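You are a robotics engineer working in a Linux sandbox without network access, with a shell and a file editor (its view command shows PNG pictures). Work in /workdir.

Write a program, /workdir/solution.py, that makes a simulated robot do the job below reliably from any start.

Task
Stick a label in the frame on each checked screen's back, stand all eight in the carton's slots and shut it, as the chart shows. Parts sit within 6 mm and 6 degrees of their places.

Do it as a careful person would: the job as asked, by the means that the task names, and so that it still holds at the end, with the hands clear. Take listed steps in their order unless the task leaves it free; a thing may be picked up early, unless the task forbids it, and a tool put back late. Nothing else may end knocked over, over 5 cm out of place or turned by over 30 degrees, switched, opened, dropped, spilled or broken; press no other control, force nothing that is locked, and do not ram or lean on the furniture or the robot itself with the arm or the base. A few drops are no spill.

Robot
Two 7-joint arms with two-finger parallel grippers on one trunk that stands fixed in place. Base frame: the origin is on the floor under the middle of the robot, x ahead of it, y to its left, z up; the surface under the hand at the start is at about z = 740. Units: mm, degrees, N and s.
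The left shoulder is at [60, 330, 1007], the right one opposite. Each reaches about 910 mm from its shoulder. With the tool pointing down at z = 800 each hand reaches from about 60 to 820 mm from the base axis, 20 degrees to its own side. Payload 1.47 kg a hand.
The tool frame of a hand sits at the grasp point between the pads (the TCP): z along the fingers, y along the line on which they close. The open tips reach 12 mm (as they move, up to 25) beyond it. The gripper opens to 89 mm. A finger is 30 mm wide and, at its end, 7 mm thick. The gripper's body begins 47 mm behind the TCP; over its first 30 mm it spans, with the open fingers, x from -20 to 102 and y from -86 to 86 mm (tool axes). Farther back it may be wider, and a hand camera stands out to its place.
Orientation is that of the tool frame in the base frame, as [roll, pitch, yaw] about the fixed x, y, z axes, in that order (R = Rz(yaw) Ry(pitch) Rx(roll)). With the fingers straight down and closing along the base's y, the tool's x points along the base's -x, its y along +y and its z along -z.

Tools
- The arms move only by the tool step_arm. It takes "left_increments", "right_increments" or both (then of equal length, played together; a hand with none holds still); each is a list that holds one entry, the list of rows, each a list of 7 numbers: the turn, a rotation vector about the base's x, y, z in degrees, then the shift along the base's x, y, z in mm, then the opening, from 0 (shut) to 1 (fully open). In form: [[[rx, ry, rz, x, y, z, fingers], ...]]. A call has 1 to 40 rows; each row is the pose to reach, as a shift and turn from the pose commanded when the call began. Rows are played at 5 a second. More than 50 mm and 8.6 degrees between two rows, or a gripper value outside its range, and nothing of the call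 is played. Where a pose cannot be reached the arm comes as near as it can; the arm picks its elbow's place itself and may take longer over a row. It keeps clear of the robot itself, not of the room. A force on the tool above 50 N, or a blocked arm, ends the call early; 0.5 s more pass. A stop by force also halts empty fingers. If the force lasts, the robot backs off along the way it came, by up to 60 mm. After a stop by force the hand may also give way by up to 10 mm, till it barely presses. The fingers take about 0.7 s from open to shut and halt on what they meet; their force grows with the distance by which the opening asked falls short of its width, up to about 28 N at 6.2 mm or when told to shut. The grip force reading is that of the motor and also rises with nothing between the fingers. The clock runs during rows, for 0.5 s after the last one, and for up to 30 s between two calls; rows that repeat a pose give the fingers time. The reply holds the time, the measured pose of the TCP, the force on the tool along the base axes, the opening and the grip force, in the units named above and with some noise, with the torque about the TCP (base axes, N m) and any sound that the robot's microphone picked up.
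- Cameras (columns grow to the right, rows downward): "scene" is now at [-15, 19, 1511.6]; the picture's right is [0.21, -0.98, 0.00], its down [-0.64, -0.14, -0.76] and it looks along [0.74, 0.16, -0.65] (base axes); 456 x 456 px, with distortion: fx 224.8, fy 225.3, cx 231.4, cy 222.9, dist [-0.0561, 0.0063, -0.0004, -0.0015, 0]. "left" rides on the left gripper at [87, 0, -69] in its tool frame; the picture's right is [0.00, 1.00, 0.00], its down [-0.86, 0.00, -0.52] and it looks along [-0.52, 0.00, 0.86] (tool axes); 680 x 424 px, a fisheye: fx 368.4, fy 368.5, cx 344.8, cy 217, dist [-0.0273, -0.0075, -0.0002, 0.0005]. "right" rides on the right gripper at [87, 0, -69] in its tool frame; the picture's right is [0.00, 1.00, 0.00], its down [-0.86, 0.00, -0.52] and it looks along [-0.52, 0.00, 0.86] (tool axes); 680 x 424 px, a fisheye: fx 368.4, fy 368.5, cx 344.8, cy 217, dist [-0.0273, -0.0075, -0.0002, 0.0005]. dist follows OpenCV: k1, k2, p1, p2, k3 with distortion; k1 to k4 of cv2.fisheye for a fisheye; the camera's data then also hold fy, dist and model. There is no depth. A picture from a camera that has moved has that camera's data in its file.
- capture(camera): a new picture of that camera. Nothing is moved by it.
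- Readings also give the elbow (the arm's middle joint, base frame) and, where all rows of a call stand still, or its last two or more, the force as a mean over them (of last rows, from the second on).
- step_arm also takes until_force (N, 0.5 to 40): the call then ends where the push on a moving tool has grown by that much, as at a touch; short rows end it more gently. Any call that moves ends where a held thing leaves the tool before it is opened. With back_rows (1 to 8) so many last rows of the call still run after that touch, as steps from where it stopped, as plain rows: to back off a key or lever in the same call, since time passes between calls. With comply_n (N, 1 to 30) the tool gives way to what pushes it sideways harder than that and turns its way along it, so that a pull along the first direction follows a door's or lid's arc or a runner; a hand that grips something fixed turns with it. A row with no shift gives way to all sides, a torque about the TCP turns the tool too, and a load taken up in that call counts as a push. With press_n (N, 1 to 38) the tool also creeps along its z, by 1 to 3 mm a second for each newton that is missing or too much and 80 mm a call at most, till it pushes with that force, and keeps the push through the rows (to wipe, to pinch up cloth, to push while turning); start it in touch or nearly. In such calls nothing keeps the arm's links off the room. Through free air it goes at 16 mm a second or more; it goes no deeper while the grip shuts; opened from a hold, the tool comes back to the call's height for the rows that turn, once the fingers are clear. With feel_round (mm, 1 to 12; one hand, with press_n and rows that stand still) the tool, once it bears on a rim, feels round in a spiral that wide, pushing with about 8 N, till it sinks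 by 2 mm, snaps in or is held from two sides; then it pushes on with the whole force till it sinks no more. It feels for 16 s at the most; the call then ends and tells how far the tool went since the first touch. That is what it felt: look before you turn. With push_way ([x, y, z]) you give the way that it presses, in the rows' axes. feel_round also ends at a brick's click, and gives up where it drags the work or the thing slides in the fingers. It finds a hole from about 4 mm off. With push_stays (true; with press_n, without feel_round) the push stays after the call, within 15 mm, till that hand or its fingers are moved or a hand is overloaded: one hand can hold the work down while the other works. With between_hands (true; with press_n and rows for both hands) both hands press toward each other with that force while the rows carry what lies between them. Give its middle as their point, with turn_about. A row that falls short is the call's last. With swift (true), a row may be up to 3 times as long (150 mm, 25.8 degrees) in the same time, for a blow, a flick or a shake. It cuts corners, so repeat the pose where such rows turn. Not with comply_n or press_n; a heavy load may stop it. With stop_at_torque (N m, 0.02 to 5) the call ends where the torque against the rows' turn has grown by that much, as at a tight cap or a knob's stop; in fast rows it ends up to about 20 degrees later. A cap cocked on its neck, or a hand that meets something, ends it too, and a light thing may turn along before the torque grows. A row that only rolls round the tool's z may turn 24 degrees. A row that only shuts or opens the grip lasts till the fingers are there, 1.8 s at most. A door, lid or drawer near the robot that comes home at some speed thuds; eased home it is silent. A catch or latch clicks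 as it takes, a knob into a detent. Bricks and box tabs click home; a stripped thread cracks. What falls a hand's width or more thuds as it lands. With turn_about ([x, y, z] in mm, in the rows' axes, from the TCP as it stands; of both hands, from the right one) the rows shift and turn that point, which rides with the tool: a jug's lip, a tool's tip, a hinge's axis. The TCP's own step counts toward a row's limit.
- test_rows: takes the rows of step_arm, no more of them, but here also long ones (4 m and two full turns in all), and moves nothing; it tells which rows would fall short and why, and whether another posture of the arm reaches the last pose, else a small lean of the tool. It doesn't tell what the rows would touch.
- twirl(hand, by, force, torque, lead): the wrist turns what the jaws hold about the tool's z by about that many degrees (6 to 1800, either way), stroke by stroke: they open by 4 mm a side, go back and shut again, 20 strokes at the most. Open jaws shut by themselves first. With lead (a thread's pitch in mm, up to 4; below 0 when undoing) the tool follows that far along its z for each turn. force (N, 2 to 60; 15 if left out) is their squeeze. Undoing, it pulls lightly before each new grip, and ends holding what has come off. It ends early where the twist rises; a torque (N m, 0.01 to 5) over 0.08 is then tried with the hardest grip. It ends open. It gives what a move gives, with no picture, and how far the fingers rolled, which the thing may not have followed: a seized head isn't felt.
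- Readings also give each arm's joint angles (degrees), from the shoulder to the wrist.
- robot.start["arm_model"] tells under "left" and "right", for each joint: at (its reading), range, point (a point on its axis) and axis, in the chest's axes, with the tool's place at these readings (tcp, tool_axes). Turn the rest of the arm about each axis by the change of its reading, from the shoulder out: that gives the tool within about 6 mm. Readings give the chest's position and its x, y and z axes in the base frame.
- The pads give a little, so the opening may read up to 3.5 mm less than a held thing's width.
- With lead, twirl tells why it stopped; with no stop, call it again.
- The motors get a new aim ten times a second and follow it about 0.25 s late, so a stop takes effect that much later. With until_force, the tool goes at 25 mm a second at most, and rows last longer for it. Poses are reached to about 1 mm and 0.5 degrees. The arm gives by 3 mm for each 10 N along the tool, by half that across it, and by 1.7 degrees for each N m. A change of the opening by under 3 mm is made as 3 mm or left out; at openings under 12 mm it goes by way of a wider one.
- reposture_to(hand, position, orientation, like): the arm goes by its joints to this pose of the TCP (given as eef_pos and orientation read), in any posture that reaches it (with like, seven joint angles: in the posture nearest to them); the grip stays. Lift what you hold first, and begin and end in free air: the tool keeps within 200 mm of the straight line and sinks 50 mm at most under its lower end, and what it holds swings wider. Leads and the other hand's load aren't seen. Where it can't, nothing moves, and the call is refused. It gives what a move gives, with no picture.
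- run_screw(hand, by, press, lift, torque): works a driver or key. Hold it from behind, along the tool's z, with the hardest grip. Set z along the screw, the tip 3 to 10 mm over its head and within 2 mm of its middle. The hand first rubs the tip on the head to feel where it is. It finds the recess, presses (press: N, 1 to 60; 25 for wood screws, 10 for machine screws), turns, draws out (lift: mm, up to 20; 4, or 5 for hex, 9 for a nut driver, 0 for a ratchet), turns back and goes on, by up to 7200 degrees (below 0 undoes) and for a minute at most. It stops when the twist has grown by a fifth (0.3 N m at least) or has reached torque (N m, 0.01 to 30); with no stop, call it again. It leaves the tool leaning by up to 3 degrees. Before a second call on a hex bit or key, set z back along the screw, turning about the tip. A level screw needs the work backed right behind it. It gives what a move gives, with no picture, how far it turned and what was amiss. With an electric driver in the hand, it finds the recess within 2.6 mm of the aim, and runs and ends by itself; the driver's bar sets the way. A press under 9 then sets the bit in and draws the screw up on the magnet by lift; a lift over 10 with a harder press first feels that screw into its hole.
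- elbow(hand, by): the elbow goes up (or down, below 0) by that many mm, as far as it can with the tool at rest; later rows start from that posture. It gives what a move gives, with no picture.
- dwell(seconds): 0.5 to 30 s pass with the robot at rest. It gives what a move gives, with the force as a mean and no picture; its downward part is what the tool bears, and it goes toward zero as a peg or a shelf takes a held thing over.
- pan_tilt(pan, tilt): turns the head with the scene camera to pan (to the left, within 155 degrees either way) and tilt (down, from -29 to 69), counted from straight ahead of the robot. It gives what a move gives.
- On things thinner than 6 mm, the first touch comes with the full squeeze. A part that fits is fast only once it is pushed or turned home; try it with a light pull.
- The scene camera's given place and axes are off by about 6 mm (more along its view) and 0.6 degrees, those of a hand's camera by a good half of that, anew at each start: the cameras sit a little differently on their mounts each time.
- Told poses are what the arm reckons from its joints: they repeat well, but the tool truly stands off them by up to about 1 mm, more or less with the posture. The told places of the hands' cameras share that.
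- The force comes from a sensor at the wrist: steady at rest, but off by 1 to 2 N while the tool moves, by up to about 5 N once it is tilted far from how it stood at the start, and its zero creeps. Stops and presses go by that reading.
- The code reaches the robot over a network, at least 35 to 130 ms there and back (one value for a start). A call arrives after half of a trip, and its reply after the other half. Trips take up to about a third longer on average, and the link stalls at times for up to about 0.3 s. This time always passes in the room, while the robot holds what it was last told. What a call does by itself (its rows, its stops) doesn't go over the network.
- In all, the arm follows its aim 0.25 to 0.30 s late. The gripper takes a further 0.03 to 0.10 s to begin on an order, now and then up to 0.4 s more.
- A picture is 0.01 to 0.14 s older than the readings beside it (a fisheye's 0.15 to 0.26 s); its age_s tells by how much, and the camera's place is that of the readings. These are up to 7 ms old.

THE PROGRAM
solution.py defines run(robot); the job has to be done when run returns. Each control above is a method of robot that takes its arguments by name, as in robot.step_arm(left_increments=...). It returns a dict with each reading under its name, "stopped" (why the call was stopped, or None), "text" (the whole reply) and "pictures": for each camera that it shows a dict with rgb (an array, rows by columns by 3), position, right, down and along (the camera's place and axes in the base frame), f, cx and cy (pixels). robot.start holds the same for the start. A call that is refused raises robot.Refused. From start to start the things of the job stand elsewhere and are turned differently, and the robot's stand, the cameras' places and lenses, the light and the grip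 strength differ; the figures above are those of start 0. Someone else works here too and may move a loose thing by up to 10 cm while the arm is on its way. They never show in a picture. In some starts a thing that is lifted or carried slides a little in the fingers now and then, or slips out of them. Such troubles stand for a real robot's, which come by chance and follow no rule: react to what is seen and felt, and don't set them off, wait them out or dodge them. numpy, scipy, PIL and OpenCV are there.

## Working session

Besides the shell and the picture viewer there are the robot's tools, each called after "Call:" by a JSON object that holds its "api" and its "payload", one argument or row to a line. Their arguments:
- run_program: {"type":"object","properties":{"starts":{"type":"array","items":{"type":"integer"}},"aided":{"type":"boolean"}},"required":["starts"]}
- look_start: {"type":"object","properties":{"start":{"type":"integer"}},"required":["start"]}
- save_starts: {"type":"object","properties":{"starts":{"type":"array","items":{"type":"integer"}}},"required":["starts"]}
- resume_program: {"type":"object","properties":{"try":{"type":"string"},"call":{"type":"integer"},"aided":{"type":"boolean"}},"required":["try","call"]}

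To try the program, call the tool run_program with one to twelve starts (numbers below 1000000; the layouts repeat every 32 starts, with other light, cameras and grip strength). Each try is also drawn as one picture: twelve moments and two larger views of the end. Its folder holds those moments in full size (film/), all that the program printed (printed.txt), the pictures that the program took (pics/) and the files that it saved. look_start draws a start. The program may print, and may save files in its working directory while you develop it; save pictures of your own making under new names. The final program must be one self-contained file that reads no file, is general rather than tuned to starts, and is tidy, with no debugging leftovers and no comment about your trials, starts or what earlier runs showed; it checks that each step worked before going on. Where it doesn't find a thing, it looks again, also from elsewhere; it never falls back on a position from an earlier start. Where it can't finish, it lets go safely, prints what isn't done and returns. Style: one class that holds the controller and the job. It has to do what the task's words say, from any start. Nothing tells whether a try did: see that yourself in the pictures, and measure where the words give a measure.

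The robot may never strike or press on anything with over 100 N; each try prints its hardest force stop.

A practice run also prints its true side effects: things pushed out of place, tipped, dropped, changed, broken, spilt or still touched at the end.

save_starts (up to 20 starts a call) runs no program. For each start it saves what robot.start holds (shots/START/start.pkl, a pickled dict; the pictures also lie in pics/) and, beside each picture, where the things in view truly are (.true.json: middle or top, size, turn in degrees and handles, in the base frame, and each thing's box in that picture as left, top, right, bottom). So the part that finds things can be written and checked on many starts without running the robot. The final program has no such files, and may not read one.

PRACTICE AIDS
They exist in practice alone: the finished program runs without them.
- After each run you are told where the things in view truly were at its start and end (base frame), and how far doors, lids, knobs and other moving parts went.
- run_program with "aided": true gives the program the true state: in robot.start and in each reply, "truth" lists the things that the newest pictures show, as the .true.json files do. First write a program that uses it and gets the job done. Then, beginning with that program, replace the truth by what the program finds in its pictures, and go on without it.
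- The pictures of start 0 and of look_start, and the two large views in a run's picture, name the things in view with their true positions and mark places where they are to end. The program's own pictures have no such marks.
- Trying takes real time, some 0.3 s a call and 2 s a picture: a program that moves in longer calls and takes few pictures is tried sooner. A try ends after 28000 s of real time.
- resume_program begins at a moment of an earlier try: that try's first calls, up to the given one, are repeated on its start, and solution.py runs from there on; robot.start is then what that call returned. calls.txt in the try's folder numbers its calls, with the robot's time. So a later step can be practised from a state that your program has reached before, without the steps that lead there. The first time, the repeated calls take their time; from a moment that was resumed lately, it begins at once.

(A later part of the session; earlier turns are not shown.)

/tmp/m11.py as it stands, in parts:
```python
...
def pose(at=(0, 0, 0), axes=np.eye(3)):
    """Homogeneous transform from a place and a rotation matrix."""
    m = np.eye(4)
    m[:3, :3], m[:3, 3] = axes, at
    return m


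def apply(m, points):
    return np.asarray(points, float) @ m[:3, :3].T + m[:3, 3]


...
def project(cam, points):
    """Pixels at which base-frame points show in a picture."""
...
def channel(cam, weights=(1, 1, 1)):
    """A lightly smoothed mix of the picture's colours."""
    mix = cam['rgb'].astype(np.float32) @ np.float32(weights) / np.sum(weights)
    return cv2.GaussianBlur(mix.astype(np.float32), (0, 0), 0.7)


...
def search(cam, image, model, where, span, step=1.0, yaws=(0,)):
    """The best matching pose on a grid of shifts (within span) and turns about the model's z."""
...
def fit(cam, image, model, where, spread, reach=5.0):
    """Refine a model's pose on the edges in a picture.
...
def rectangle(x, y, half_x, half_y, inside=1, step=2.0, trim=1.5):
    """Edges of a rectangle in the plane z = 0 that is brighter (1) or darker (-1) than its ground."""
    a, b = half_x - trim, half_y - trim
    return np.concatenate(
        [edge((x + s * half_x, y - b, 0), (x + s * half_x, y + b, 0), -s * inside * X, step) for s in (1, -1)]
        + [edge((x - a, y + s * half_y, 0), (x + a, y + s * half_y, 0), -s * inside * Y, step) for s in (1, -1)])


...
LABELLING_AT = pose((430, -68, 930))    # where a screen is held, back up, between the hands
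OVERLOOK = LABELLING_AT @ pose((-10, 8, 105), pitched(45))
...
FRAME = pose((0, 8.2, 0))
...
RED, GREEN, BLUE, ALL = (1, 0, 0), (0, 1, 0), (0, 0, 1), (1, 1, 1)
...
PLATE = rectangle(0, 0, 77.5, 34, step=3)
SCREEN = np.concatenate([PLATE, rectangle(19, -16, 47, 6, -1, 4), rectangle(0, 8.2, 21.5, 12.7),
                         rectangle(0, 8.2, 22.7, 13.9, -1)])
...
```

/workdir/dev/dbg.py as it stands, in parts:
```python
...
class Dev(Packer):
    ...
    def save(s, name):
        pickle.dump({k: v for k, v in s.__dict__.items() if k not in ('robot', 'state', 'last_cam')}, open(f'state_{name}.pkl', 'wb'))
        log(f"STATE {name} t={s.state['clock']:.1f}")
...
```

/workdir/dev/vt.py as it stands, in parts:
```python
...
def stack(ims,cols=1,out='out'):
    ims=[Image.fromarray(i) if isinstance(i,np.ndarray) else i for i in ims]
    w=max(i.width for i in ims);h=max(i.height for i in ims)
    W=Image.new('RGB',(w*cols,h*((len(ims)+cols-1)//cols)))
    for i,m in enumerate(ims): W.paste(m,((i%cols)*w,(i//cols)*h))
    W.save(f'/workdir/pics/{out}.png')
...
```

```bash
cd /workdir; sed -n 520,1005p solution.py
```

```text
            image = channel(cam, colours)
            row = search(cam, image, model, self.mat @ pose(near), (span, span, 0), 1.5, range(-4, 5, 2))
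            row, share = fit(cam, image, model, row, (5, 5, 0, 0, 0, 2))
            if share > 0.5:
                return row
        raise RuntimeError(f'the {hand} hand does not find its stock')

    def find_carton(self, filled):
        """Measure the carton afresh with the left camera; so many slots, from the back, hold screens."""
        height = 140 if self.held is None else 140 + 120 * abs(self.held[2, 0])
        model = CARTON[(CARTON[:, 0, 2] > -10) | (CARTON[:, 0, 0] < SLOT_PITCH * (4.5 - filled))]
        for view, span in (((-80, 10, height), 6), ((-60, 30, height + 20), 30), ((-90, 40, height + 70), 110)):
            self.go(left=[self.carton @ pose(view, DOWN_ACROSS)], rest=2)
            cam = self.look('left')
            image = channel(cam)
            carton = search(cam, image, model, self.carton, (span, span, 0), 1 + span // 40, (-2, 0, 2))
            carton, share = fit(cam, image, model, carton, (5, 5, 0, 0, 0, 2), 3)
            if share > 0.5:
                self.carton = carton
                return cam
        raise RuntimeError('the carton is not to be seen')

    # ------------------------------------------------------------------ taking and putting back

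    @staticmethod
    def scoop(label, x, z):
        """The right tool, x ahead of and z above the free end of a label on the dispenser."""
        return label @ pose((x - 20, 0, z), pitched(45))

    def label_grip(self, label):
        """The right tool that takes a label levered up about its far end."""
        reach = 40 + TIP - LABEL_DEPTH
        return self.scoop(label, 40 - reach * cos(45), reach * sin(45))

    def grip_error(self):
        """How far labels have sat from the usual grip, which the next scoop allows for."""
        return np.clip(np.median(self.grip_errors, 0), -3, 3)

    def pick_label(self, k):
        """Take a label by the end that overhangs the dispenser, scooping from below."""
        near = self.dispenser @ pose((0, LABEL_PITCH * (k - 3.5), 0))
        self.reposture('right', self.scoop(near, 0, 130), POSTURE_DISPENSER)
        for height in (60, 60, 80, 105):
            self.go(right=[(self.scoop(near, -13, height), 24)], rest=2, exact=True)
            cam = self.look('right')
            image = channel(cam, BLUE)
            label = search(cam, image, LABEL, near, (12, 12, 0), 1, range(-12, 13, 4))
            label, share = fit(cam, image, LABEL, label, (5, 5, 0, 0, 0, 5))
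            if share < 0.7:
                continue
            self.label_print = pattern(cam, apply(label, PRINT))
            aim = label @ pose(self.grip_error())
            self.go(right=[self.scoop(aim, -13, 50), self.scoop(aim, -13, 18.3)], mm=10, rest=1)
            self.go(right=[self.scoop(aim, -2.5, 18.3), self.label_grip(aim)], mm=4, rest=1, exact=True)
            self.go(right=[0], rest=1)
            self.label_home = aim
            stopped = self.lost() or self.move(right=[self.scoop(aim, 0, 130)], mm=15)
            if not stopped:
                return
            if self.label_home is not None:
                raise RuntimeError(stopped)
        raise RuntimeError('a label could not be taken')

    def return_label(self):
        """Lay the held label on the dispenser again, far enough in to stay there."""
        self.reposture('right', self.scoop(self.label_home, 0, 130), POSTURE_DISPENSER)
        self.lay_label(self.label_home @ pose(14 * X), np.eye(4))
        self.raise_hand('right', 100)

    def slot(self, k):
        """A screen's pose in the k-th slot from the back."""
        return self.carton @ pose((SLOT_PITCH * (3.5 - k), 0, SEAT)) @ STANDING

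    @staticmethod
    def packing_grip(slot):
        """The left tool in a screen's frame, leaning as far as the arm needs to reach the slot."""
        for lean in range(0, 50, 5):
            axes = axes_of(-Y, X) @ turn(Y, lean)
            grip = pose(PACKING_TIPS - TIP * axes[:, 2], axes)
            tool = pose((0, 0, HOVER)) @ slot @ grip
            arm = tool[:3, 3] - LEFT_SHOULDER
            along = arm @ tool[:3, 2]
            if np.hypot(along - 247, np.linalg.norm(arm - along * tool[:3, 2]) - 76) < 630:
                break
        return grip

    def pick_screen(self, k, grip):
        """Take the k-th screen from the front out of the rack, from above."""
        place = self.rack @ pose((RACK_PITCH * (k - 3.5), 0, 0))
        clear = 50 - apply(grip, TIP * Z)[1]
        self.reposture('left', self.rack @ pose((-40, 0, 217), DOWN_ACROSS), POSTURE_RACK)
        for view in ((-65, -10, 100), (-65, -10, 100), (-45, 0, 115), (-85, 0, 115), (-65, -10, 100)):
            self.go(left=[(place @ pose(view, DOWN_ACROSS), 16)], rest=2, exact=True)
            cam = self.look('left')
            image = channel(cam)
            screen = search(cam, image, SCREEN_TOP, place @ STANDING, (14, 0, 10))
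            screen, share = fit(cam, image, SCREEN_TOP, screen, (5, 0, 5, 1, 2, 0.3), 3)
            if share < 0.4:
                continue
            hold = screen @ grip
            self.go(left=[pose((clear + 20) * Z) @ hold, pose(clear * Z) @ hold], mm=25, rest=1)
            if self.move(left=[hold], mm=5, exact=True, until_force=5):
                self.go(left=[pose((clear + 35) * Z) @ hold], mm=15)
                continue
            self.go(left=[0], rest=1)
            self.held = self.as_gripped = inv(grip) @ flat(grip @ inv(self.tool('left')) @ screen)
            self.screen_home = self.tool('left') @ self.held
            stopped = self.lost() or self.move(left=[pose((0, 0, 100)) @ hold], mm=15)
            if not stopped:
                return
            if self.held is not None:
                raise RuntimeError(stopped)
            self.go(left=[pose((0, 0, 100)) @ hold], mm=15)
        raise RuntimeError('a screen could not be taken')

    def lower_screen(self, seat, short):
        """Lower the held screen to short mm above a seat and let go. False if it meets something on the way."""
        tool = seat @ inv(self.held)
        self.go(left=[pose((0, 0, HOVER)) @ tool], rest=1)
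        self.go(left=[pose((0, 0, HOVER - 2)) @ tool], exact=True)
        self.move(left=[pose((0, 0, short)) @ tool], mm=5, until_force=3.5)
        if self.held is not None and self.tool('left')[2, 3] - tool[2, 3] > short + 12:
            self.go(left=[pose((0, 0, HOVER + 10)) @ tool], mm=15)
            return False
        self.held = None
        self.go(left=[9], rest=2)
        self.raise_hand('left', 50)
        return True

    def return_screen(self):
        """Stand the held screen in the rack again, and measure it anew if it does not go in."""
        for attempt, aside in enumerate((0, 0, 2, -2, 0)):
            if attempt:
                self.present(LIFTED @ self.screen_home, HALF_WAY)
                self.inspect_screen()
            self.park_right()
            self.go(left=[m @ inv(self.held) for m in (HALF_WAY, LIFTED @ self.screen_home)])
            if self.lower_screen(self.screen_home @ pose(aside * Z), 1):
                self.raise_hand('left', 60, mm=30)
                return
        raise RuntimeError('the screen does not go back into the rack')

    # ------------------------------------------------------------------ labelling

    def present(self, *via):
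        """Bring the screen, back up, under the right hand."""
        self.reposture('right', OVERLOOK, POSTURE_LABELLING)
        self.go(left=[m @ inv(self.held) for m in (*via, pose((0, 50, 0)) @ LABELLING_AT, LABELLING_AT)])

    def park_right(self):
        self.go(right=[pose((LABELLING_AT[0, 3], min(-200, self.carton[1, 3] - 280), 1020), pitched(45))])

    def inspect_screen(self):
        """Measure the held screen with the right camera. Returns the picture and the screen's pose in it.

        The wider searches lie further out of the fingers, where a screen slides to. Screens that
        have not slid show how far off that camera is here, which is allowed for.
        """
        tries = ((0, 0, 0), 0, 14, 16), ((-15, -10, 10), 15, 24, 30), ((10, -20, 30), 15, 28, 44)
        for shift, out, span, yaw in tries:
            self.go(right=[pose(shift) @ OVERLOOK], rest=2)
            cam = self.look('right')
            image = channel(cam, BLUE)
            screen = self.tool('left') @ self.held
            seen = search(cam, image, SCREEN, screen @ pose(-out * Y), (span, span, 0), 1, range(-yaw, yaw + 1, 2))
            seen, share = fit(cam, image, SCREEN, seen, (5, 5, 1.5, 1, 1, 3), 3)
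            if share > 0.5:
                error = inv(self.tool('left') @ self.as_gripped) @ seen
                if np.hypot(*error[:2, 3]) < 6 and abs(yaw_of(error)) < 1.5:
                    self.sight_errors.append(error[:3, 3])
                self.held = self.held @ flat(inv(screen) @ pose(-np.median(self.sight_errors, 0)) @ seen)
                return cam, seen
        raise RuntimeError('the held screen is not to be seen')

    def has_slid(self, mm, deg):
        """Measure the presented screen, and tell whether it has slid in the fingers by more than that."""
        self.inspect_screen()
        tips = pose(TIP * Z)
        shift, swing = distance(inv(self.held) @ tips, inv(self.as_gripped) @ tips)
        return shift > mm or swing > deg

    def inspect_label(self):
        """Measure the held label with the left camera. Returns its offset from the usual grip.

        The left hand does the turning, since a label works loose in a hand that tilts. The wider
        searches go by the far end of the print alone, as the fingers may hide the rest.
        """
        before = self.aim['left']
        tries = ((-15, 85, 38), 7, 18, 0), ((-15, 95, 43), 22, 60, 24), ((-5, 85, 33), 22, 90, 24)
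        for view, span, yaw, cut in tries:
            self.go(left=[self.aim['right'] @ inv(pose(view, axes_of(-Y, -Z)))], rest=2)
            usual = self.tool('right') @ LABEL_IN_HAND
            seen, score = match(self.look('left'), PRINT[:, cut:], self.label_print[:, cut:], usual, span, yaw)
            if score > ALIKE:
                self.go(left=[before])
                return inv(usual) @ seen
        raise RuntimeError('the held label is not to be seen')

    def regrip_label(self):
        """Let the empty left hand hold the label's far end, while the right takes it anew in the usual grip."""
        raised, back = pose(100 * Z), pose(-45 * Z)
        right, left = raised @ OVERLOOK, raised @ pose(50 * Y) @ LABELLING_AT @ LABELLING_GRIP
        self.reposture('right', OVERLOOK, POSTURE_LABELLING)
        self.go(right=[right], left=[(HALF_WAY @ LABELLING_GRIP, 16), left])
        home, offset = self.label_home, self.inspect_label()
        usual = self.tool('right') @ LABEL_IN_HAND
        pinch = pose((9, -2, 0), turn(Z, -np.clip(yaw_of(offset), 0, 45)) @ axes_of(-Y, X)) @ pose((15, 0, -TIP))
        self.go(left=[usual @ offset @ pinch @ back], rest=1)
        self.go(left=[usual @ offset @ pinch], mm=8, rest=1, exact=True)
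        self.go(left=[0], rest=1)
        if 0.15 < self.width('left') < 2:
            self.label_home = None
            self.go(right=[16], rest=2)
            self.go(right=[right @ back], mm=10)
            self.go(left=[usual @ pinch], mm=10, rest=1)
            self.go(right=[right], mm=8, rest=1)
            self.label_home = home
            self.go(right=[0], rest=1)
        self.go(left=[16], rest=2)
        self.go(left=[self.aim['left'] @ back, left], mm=15)
        self.go(left=[HALF_WAY @ LABELLING_GRIP])

    def lay_label(self, place, offset, stop=0):
        """Set the label's far end down, open, swing the near end down after it and press it on.

        With a stop, that many mm beyond the place, the far end is first brought up against it,
        so that the label cannot shoot off as the fingers open.
        The glue keeps the near end on the lower finger. It comes off when the fingers open
        further while the upper one bears on the label.
        """
        depth = LABEL_DEPTH - offset[0, 3]
        askew = LABEL_IN_HAND @ pose((offset[0, 3], 0, 0)) @ inv(offset) @ inv(LABEL_IN_HAND)

        def at(pitch, gap, slope, x=0, z=0):
            axes = pitched(pitch)
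            near_end = vec(20 - 40 * cos(slope) + x, 0, 40 * sin(slope) + z)
            return place @ pose(near_end + (depth - TIP - 0.4) * axes[:, 2] + gap / 2 * axes[:, 1], axes) @ askew, gap

        self.go(right=[at(45, 0, 45, stop - 10, 12)], mm=20, rest=1)
        self.go(right=[at(45, 0, 45, stop - 4, 0.3)], mm=4, rest=3, exact=True)
        if stop:
            load = self.push('right', place[:3, 0], 0.8, 12, (0.8, 0.8))
            if load < 0.5:
                raise RuntimeError('the label does not meet its stop')
            beyond = inv(place) @ (self.tool('right') - at(45, 0, 45, stop)[0])
            place = place @ pose((beyond[0, 3] - 0.5 * load) * X)
        self.label_home = None
        self.go(right=[24], rest=1)
        slope = np.degrees(np.arctan2(depth, 24)) + 5
        self.go(right=[at(45, 24, max(slope, 31)), at(60, 24, slope + 3), at(75, 24, slope)], mm=3, deg=5)
        for force in (3.2, 3.2, 4, 4, 5, 5, 6):
            self.go(right=[at(90, 24, slope)], mm=3, deg=5, rest=3)
            load = self.push('right', place[:3, :3] @ vec(-0.25, 0, -1), force, 40 * sin(slope) - depth - 2.3,
                             further=3)
            self.go(right=[32], rest=1)
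            self.raise_hand('right', 3, mm=1)
            if load < TOUCH:
                break
        self.go(right=[place @ pose((-20, 0, TIP + 5), pitched(90))], mm=5, rest=3)
        if self.push('right', -Z, 4.5, 14) < 3:
            raise RuntimeError('the label could not be pressed on')
        self.raise_hand('right', 8, mm=0.8)

    def label_on_screen(self):
        """Where the label lies, in the axes of the presented screen's frame, or None."""
        for _ in range(2):
            cam, screen = self.inspect_screen()
            label, score = match(cam, PRINT, self.label_print, screen @ FRAME, 16, 18)
            if score > ALIKE:
                return inv(screen @ FRAME) @ label
        return None

    def stick_label(self, k, offset):
        """Stick the held label into the frame on the presented screen. False if it stays on the finger."""
        creep, home = np.median(self.creeps, 0), self.label_home
        self.grip_errors.append(self.grip_error() + offset[:3, 3])
        place = self.tool('left') @ self.held @ FRAME @ pose(-creep)
        finger = apply(inv(place) @ self.tool('left'), (-15, 0, TIP - 10))
        self.lay_label(place, offset, np.clip(finger[0] - 20, 4.5, 8))
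        label = self.label_on_screen()
        if label is None:
            self.label_home = home
            if self.move(right=[0], rest=1):
                raise RuntimeError('the label is neither in its frame nor between the fingers')
            return False
        shift, swing = distance(np.eye(4), label)
        if shift > 6 or swing > 6:
            self.crooked.append(k + 1)
        else:
            self.creeps.append(creep + label[:3, 3])
        self.labelled += 1
        return True

    def label_screen(self, k):
        """Label the k-th screen and stand it in the rack again. What has slid in the fingers is gripped anew."""
        self.pick_label(k)
        for _ in range(10):
            self.pick_screen(k, LABELLING_GRIP)
            self.present(LIFTED @ self.screen_home, HALF_WAY)
            offset = self.inspect_label()
            shift, swing = distance(np.eye(4), offset)
            askew, slid = shift > 6.5 or swing > 8, self.has_slid(3.5, 3)
            done = not askew and not slid and self.stick_label(k, offset)
            self.return_screen()
            if done:
                return
            if askew:
                self.regrip_label()
        raise RuntimeError('a label could not be stuck on')

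    # ------------------------------------------------------------------ packing

    def stow_screen(self, k, aside):
        """Stand the presented screen in the k-th slot from the back. If it does not go in, present it again."""
        carry = pose(((LABELLING_AT[0, 3] + self.carton[0, 3]) / 2 - 30, self.carton[1, 3] / 2 + 50, 1010), DOWN_ACROSS)
        self.park_right()
        self.go(left=[carry])
        self.find_carton(k)
        seat = self.slot(k) @ pose(aside * X)
        tips = apply(inv(self.carton) @ seat @ inv(self.held), [(15, 0, TIP), (-15, 0, TIP)])
        if not self.lower_screen(seat, max(3, (-2 if k == 0 else -12) - tips[:, 2].min())):
            self.go(left=[carry])
            self.present()
            self.inspect_screen()
            return False
        if not self.is_seated(k):
            raise RuntimeError('the screen is not seated in its slot')
        self.packed += 1
        return True

    def pack_screen(self, k):
        """Take the k-th screen from the rack to its slot. One that has slid or does not go in is gripped anew."""
        asides = itertools.cycle((0, 0, 2.5, -2.5))
        for _ in range(10):
            self.pick_screen(k, self.packing_grip(self.slot(k)))
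            self.present(LIFTED @ self.screen_home, HALF_WAY)
            if not self.has_slid(4.5, 8) and self.stow_screen(k, next(asides)):
                return
            self.return_screen()
        raise RuntimeError('a screen does not go into its slot')

    def is_seated(self, k):
        """Whether the top of a screen shows where it stands when it is home in the k-th slot."""
        play = grid(np.arange(-5, 5.1, 0.5), [0], np.arange(-4, 4.1, 0.5)).reshape(-1, 3)
        cam = self.find_carton(k + 1)
        for view in (None, (-115, 10, 130), (-95, 40, 150)):
            if view:
                self.go(left=[self.carton @ pose(view, DOWN_ACROSS)], rest=2)
                cam = self.look('left')
            if scan(cam, channel(cam), PLATE_TOP, self.slot(k), play, 3).max() > 0.8:
                return True
        return False

    # ------------------------------------------------------------------ shutting the carton

    def fingertip(self, at, axes):
        """The tool pose that puts the shut fingertips at a point of the carton's frame."""
        return self.carton @ pose(vec(*at) - TIP * axes[:, 2], axes)

    def flap_is_in(self, hand, side):
        """Whether plain card, seen from above, hides the grey ends of the screens."""
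        cam = self.look(hand)
        ends, middle = (np.nanmedian(tint(cam, apply(self.carton, grid(range(-30, 31, 3), ys, [12])), RED, BLUE))
                        for ys in (side * np.arange(70, 81), side * np.arange(20, 41, 2)))
        return ends - middle > 0.08

    def fold_flaps(self):
        """Sweep both dust flaps in and flat, so that they stay leaning over the screens."""
        def way(side, points):
            axes = axes_of((0.35, -0.4 * side, -0.85), -X)
            return [(self.fingertip((-40, side * (FLAP_HINGE + y), z), axes), 0) for y, z in points]

        def both(points, **options):
            self.go(left=way(1, points), right=way(-1, points), **options)

        sweep = [(30, 14), (15, 22)] + [(6.3 - 33 * cos(a), 4 + 33 * sin(a)) for a in (90, 75, 60, 45, 30, 15, 5)]
        views = {hand: [self.carton @ pose((-50, 115 * side, 130), DOWN)] for hand, side in zip(HANDS, (1, -1))}
        self.go(left=[(self.mat @ pose((40, 170, 260), DOWN), 0)], right=[(self.mat @ pose((40, -170, 260), DOWN), 0)])
        for low in (12, 4, 4):
            both([(55, 120)])
            both([(55, low)], mm=25)
            both(sweep, mm=8, rest=2, exact=True)
            both([(0, 70), (40, 110)], mm=25)
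            self.go(**views, rest=2)
            if self.flap_is_in('left', 1) and self.flap_is_in('right', -1):
                return
        raise RuntimeError('a dust flap does not stay folded in')

    def lid_hook(self, angle, y=62):
        """The left tool behind the lid, reaching in from the side, when the lid stands at that angle."""
        high = np.clip((angle - 30) / 130, 0, 1)
        azimuth, pitch, radius = 20 * high - 90, 50 - 35 * high, 90 - 15 * high
        axes = axes_of((cos(azimuth) * cos(pitch), sin(azimuth) * cos(pitch), -sin(pitch)), Z)
        return self.fingertip(LID_HINGE + vec(-radius * cos(angle), y, radius * sin(angle)), axes)

    def lid_hold(self, angle):
        """The left tool on top of the nearly shut lid, holding it at that angle."""
        height = 12.6 + 100 * sin(angle) / cos(angle)
        return self.fingertip(LID_HINGE + vec(-100, 62, height), axes_of((0, -cos(50), -sin(50)), Z))

    def tuck_pusher(self, x, z):
        """The right tool with the upper corner of its fingertips x behind the carton's front wall."""
        return self.fingertip(vec(FRONT_WALL + x, -45, z) - 6.3 * pitched(45)[:, 1], pitched(45))

    def lid_is_shut(self):
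        """Whether, seen from the front, the printed lid meets the printed wall with no tuck or gap between."""
        self.go(right=[self.tuck_pusher(-45, 45)], rest=2)
        cam = self.look('right')
        front = grid([FRONT_WALL - 1.5], range(0, 61, 2), np.arange(-24, 14, 0.5))
        redness = np.nanmedian(tint(cam, apply(self.carton, front), RED, GREEN), (0, 1))
        return np.sum(redness < 0.55 * redness.max()) * 0.5 < 8.5

    def shut_lid(self):
        """Bring the lid down with the left hand, while the right pushes its tuck behind the front wall."""
        self.go(right=[self.carton @ pose((-200, -120, 150), pitched(90)), self.tuck_pusher(-110, 90)])
        behind = self.lid_hook(160, 130)
        self.go(left=[self.carton @ pose((0, 220, 140), turn(Z, 90) @ DOWN), pose((0, 0, 70)) @ behind, behind])
        self.go(left=[self.lid_hook(160)], mm=20)
        self.go(left=[self.lid_hook(angle) for angle in range(155, 25, -5)] + [self.lid_hold(20)], mm=15)
        for angle in (10, 11.5, 9, 10):
            self.go(left=[self.lid_hold(angle + 2)], right=[self.tuck_pusher(-35, 40), self.tuck_pusher(-25, 9)],
                    mm=20, rest=1)
            self.go(left=[self.lid_hold(angle)], right=[self.tuck_pusher(-4, 9)], mm=5, rest=3, exact=True)
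            self.push('right', self.carton[:3, 0], 3.2, 14, (0.5, 1))
            self.go(left=[self.lid_hold(6)], mm=1, rest=1)
            self.go(right=[self.tuck_pusher(-20, 12)], mm=5)
            self.go(left=[self.lid_hold(2)], mm=2, rest=3)
            self.push('left', -Z, 9, 14)
            self.go(left=[self.lid_hold(25)], mm=10, rest=3)
            if self.lid_is_shut():
                return
        raise RuntimeError('the lid does not stay shut')

    # ------------------------------------------------------------------ the whole job

    def do_job(self):
        self.find_mat()
        self.rack = self.survey('left', RACK_NEAR, RACK_ROW, ALL)
        self.carton = self.mat @ pose(CARTON_NEAR)
        self.dispenser = self.survey('right', DISPENSER_NEAR, LABEL_ROW, BLUE)
        self.go(left=[16], right=[24])
        for k in range(COUNT):
            self.label_screen(k)
        for k in range(COUNT):
            self.pack_screen(k)
        self.fold_flaps()
        self.folded = True
        self.shut_lid()
        self.shut = True

    def lift_hands(self):
        """Take both hands up and away from each other, clear of the work."""
        for hand, side in (('right', -1), ('left', 1)):
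            here = self.tool(hand)
            self.move(**{hand: [pose((-30, 40 * side, np.clip(1000 - here[2, 3], 0, 120))) @ here]}, mm=25, exact=True)

    def let_go(self):
        """Put back what the hands still hold."""
        for load, put_back in ((self.label_home, self.return_label), (self.held, self.return_screen)):
            if load is not None:
                try:
                    put_back()
                except (RuntimeError, self.robot.Refused) as trouble:
                    print(f'Could not put back what a hand holds: {trouble}.')

    def report(self):
        undone = [f'{COUNT - self.labelled} screens have no label'] * (self.labelled < COUNT)
        undone += [f'the label on screen {k} is off its frame' for k in self.crooked]
        undone += [f'{COUNT - self.packed} screens are not in their slots'] * (self.packed < COUNT)
        undone += ['the dust flaps are not folded in'] * (not self.folded)
        undone += ['the lid is not shut'] * (not self.shut)
        print(f"Not done: {'; '.join(undone)}." if undone else 'All eight screens are labelled and packed, '
                                                               'and the carton is shut.')

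    def work(self):
        try:
            self.do_job()
        except (RuntimeError, self.robot.Refused) as trouble:
            print(f'Stopped: {trouble}.')
        self.lift_hands()
        self.let_go()
        self.report()


def run(robot):
    Packer(robot).work()
```

View /workdir/runs/117_start22/film.png

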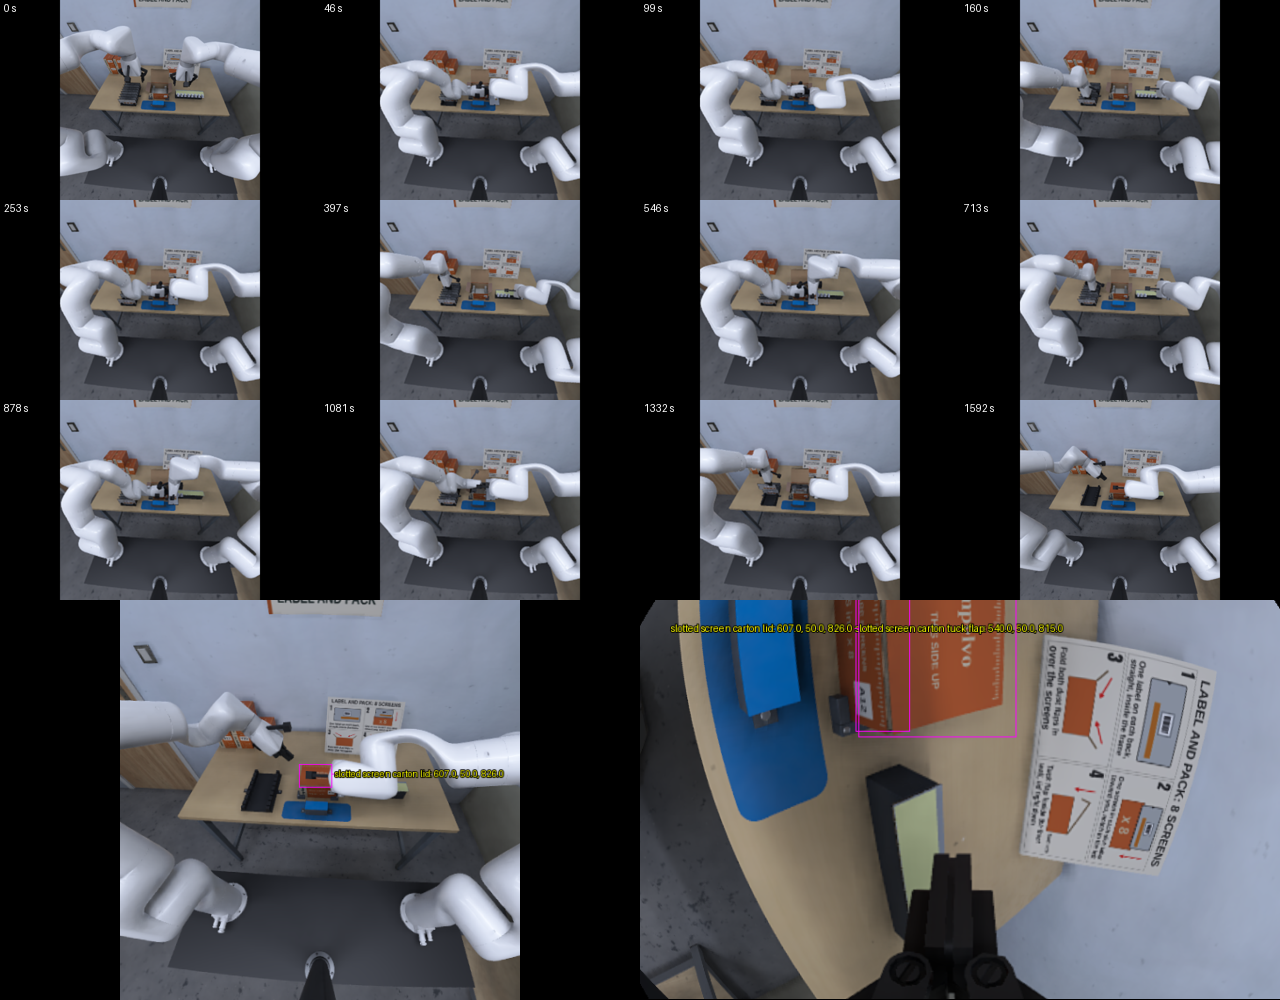

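```bash
cd /workdir/runs/117_start22; ls; ls pics | wc -l; ls pics | head -30; head -60 calls.txt; cat pics/$(ls pics | grep json | sed -n 8p)
```

```text
calls.txt
film
film.png
pics
printed.txt
solution.py
180
000_left.json
000_left.png
000_right.json
000_right.png
000_scene.json
000_scene.png
001_scene.json
001_scene.png
003_left.json
003_left.png
005_right.json
005_right.png
010_right.json
010_right.png
020_left.json
020_left.png
030_left.json
030_left.png
034_right.json
034_right.png
048_left.json
048_left.png
058_left.json
058_left.png
062_right.json
062_right.png
106_right.json
106_right.png
119_right.json
119_right.png
1 0.1 s capture
2 2.2 s step_arm
3 2.3 s capture
4 4.0 s step_arm
5 4.1 s capture
6 5.7 s step_arm
7 9.0 s reposture_to
8 10.6 s step_arm
9 10.8 s capture
10 12.9 s step_arm
11 15.5 s step_arm
12 17.0 s step_arm
13 19.1 s step_arm
14 21.4 s reposture_to
15 23.5 s step_arm
16 23.6 s capture
17 25.3 s step_arm
18 28.2 s step_arm
19 29.5 s step_arm
20 31.6 s step_arm
21 34.2 s reposture_to
22 39.5 s step_arm
23 41.7 s step_arm
24 41.9 s capture
25 44.0 s step_arm
26 46.1 s step_arm
27 46.2 s capture
28 48.3 s step_arm
29 52.7 s step_arm
30 54.0 s step_arm
31 54.9 s step_arm
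32 59.2 s step_arm
33 60.5 s step_arm
34 61.9 s step_arm
35 63.0 s step_arm
36 64.3 s reposture_to
37 66.4 s step_arm
38 66.7 s capture
39 68.4 s step_arm
40 71.2 s step_arm
41 72.5 s step_arm
42 74.5 s step_arm
43 76.0 s reposture_to
44 81.3 s step_arm
45 83.6 s step_arm
46 83.7 s capture
47 85.9 s step_arm
48 87.2 s step_arm
49 87.3 s capture
50 89.1 s step_arm
51 91.2 s step_arm
52 92.6 s step_arm
53 94.1 s step_arm
54 95.6 s step_arm
55 97.1 s step_arm
56 98.6 s step_arm
57 100.0 s step_arm
58 101.3 s step_arm
59 103.7 s step_arm
60 105.5 s step_arm
{"position": [390.5, 232.5, 952.6], "right": [-1.0, -0.0048, -0.0019], "down": [-0.0051, 0.8567, 0.5158], "along": [-0.0009, 0.5158, -0.8568], "f": 368.4, "cx": 344.8, "cy": 217.0, "fy": 368.5, "dist": [-0.0273, -0.0075, -0.0002, 0.0005], "model": "fisheye", "age_s": 0.168}
```

```bash
mkdir -p /workdir/dev/chk; cd /workdir/dev; cp ../solution.py /tmp/m11.py; cat > audit.py <<'EOF'
import sys, glob, json, os
sys.path.insert(0,'/tmp')
import numpy as np, cv2
from PIL import Image
from m11 import *
def load(p):
    c=json.load(open(p[:-4]+'.json')); c['rgb']=np.array(Image.open(p).convert('RGB'))
    c['pose']=pose(c['position'],np.column_stack([c['right'],c['down'],c['along']])); return c
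CAM=OVERLOOK@pose((87,0,-69))
def rect(cam,where,s=4,hx=32,hy=20):
    xs=np.arange(-hx,hx,1/s); ys=np.arange(hy,-hy,-1/s)
    g=np.stack(np.meshgrid(xs,ys,[0]),-1)[:,:,0]
    uv=project(cam,apply(where,g)).astype(np.float32)
    return cv2.remap(cam['rgb'],uv[...,0],uv[...,1],cv2.INTER_CUBIC)
OUT=np.concatenate([PLATE, rectangle(19,-16,47,6,-1,4)])
rows=[]
for d in sys.argv[2:]:
    pics=sorted(glob.glob(d+'/pics/*_right.png'),key=lambda p:int(os.path.basename(p).split('_')[0]))
    seq=[]
    for p in pics:
        c=json.load(open(p[:-4]+'.json'))
        n=int(os.path.basename(p).split('_')[0])
        dd=np.linalg.norm(np.array(c['position'])-CAM[:3,3])
        seq.append((n,'O' if dd<6 else 'o' if dd<45 else 'x',p))
    kinds=''.join(k for _,k,_ in seq)
    # left pictures near the carton mark the packing phase
    lefts=sorted(int(os.path.basename(p).split('_')[0]) for p in glob.glob(d+'/pics/*_left.png'))
    parts=kinds.rstrip('x')
    start=parts.rfind('x')
    tail=[s for s in seq[start+1:len(parts)]]
    print(os.path.basename(d),kinds)
    tiles=[];res=[]
    for n,k,p in tail:
        cam=load(p); im=channel(cam,BLUE)
        s=search(cam,im,SCREEN,LABELLING_AT,(22,22,0),1,range(-16,17,2))
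        s,share=fit(cam,im,SCREEN,s,(5,5,1.5,1,1,3),3)
        if share<0.45: 
            res.append(f'{n}:noscreen'); continue
        t=rect(cam,s@FRAME).copy()
        cv2.putText(t,f'{os.path.basename(d)[-2:]}/{n}',(2,12),0,0.45,(255,255,0),1)
        tiles.append(t)
    rows.append(tiles[-9:])
    print('  ',len(tail),res)
W=9
sheet=np.concatenate([np.concatenate(r+[np.zeros_like(r[0])]*(W-len(r)),1) for r in rows],0)
Image.fromarray(sheet).save(sys.argv[1])
EOF
time python3 audit.py chk/audit_a.png ../runs/116_start* ../runs/117_start*
```

```text
116_start16 xxxOOxOOxOOxOOxOOxOOxOOxOOOOOOOOOOxx
   10 []
116_start17 xxxOOxOOxOOxOOOxOOxOOxOOxOOOOOOOOOOxx
   10 []
116_start18 xxxOOxOOxOOOxOOxOOxOOxOOxOOOOOOOOOOOOxx
   12 []
116_start19 xxxOOxOOxOOxOOxOOxOOxOOxOOOOOOOOOOxx
   10 []
116_start20 xxxOOxOOxOOxOOxOOxOOxOOxOOOOOOOOOOxx
   10 []
117_start21 xxxOOxOOxOOxOOOxOOxOOxOOxOOOOOOOOOOxx
   10 []
117_start22 xxxOOOxOOxOOxOOxOOxOOOxOOxOOOOOOOOOOOxx
   11 []
117_start23 xxxOOxOOxOOxOOxOOxOOxOOxOOOOOOOOOOxx
   10 []
117_start24 xxxOOxOOxOOxOOxOOxOOxOOxOOOOOOOOOOxx
   10 []
117_start25 xxxOOxOOxOOxOOxOOxOOxOOxOOOOOOOOOOxx
   10 []
117_start26 xxxOOxOOxOOxOOxOOxOOxOOxOOOOOOOOOOxx
   10 []
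real	1m36.824s
user	1m33.076s
sys	0m9.651s
```

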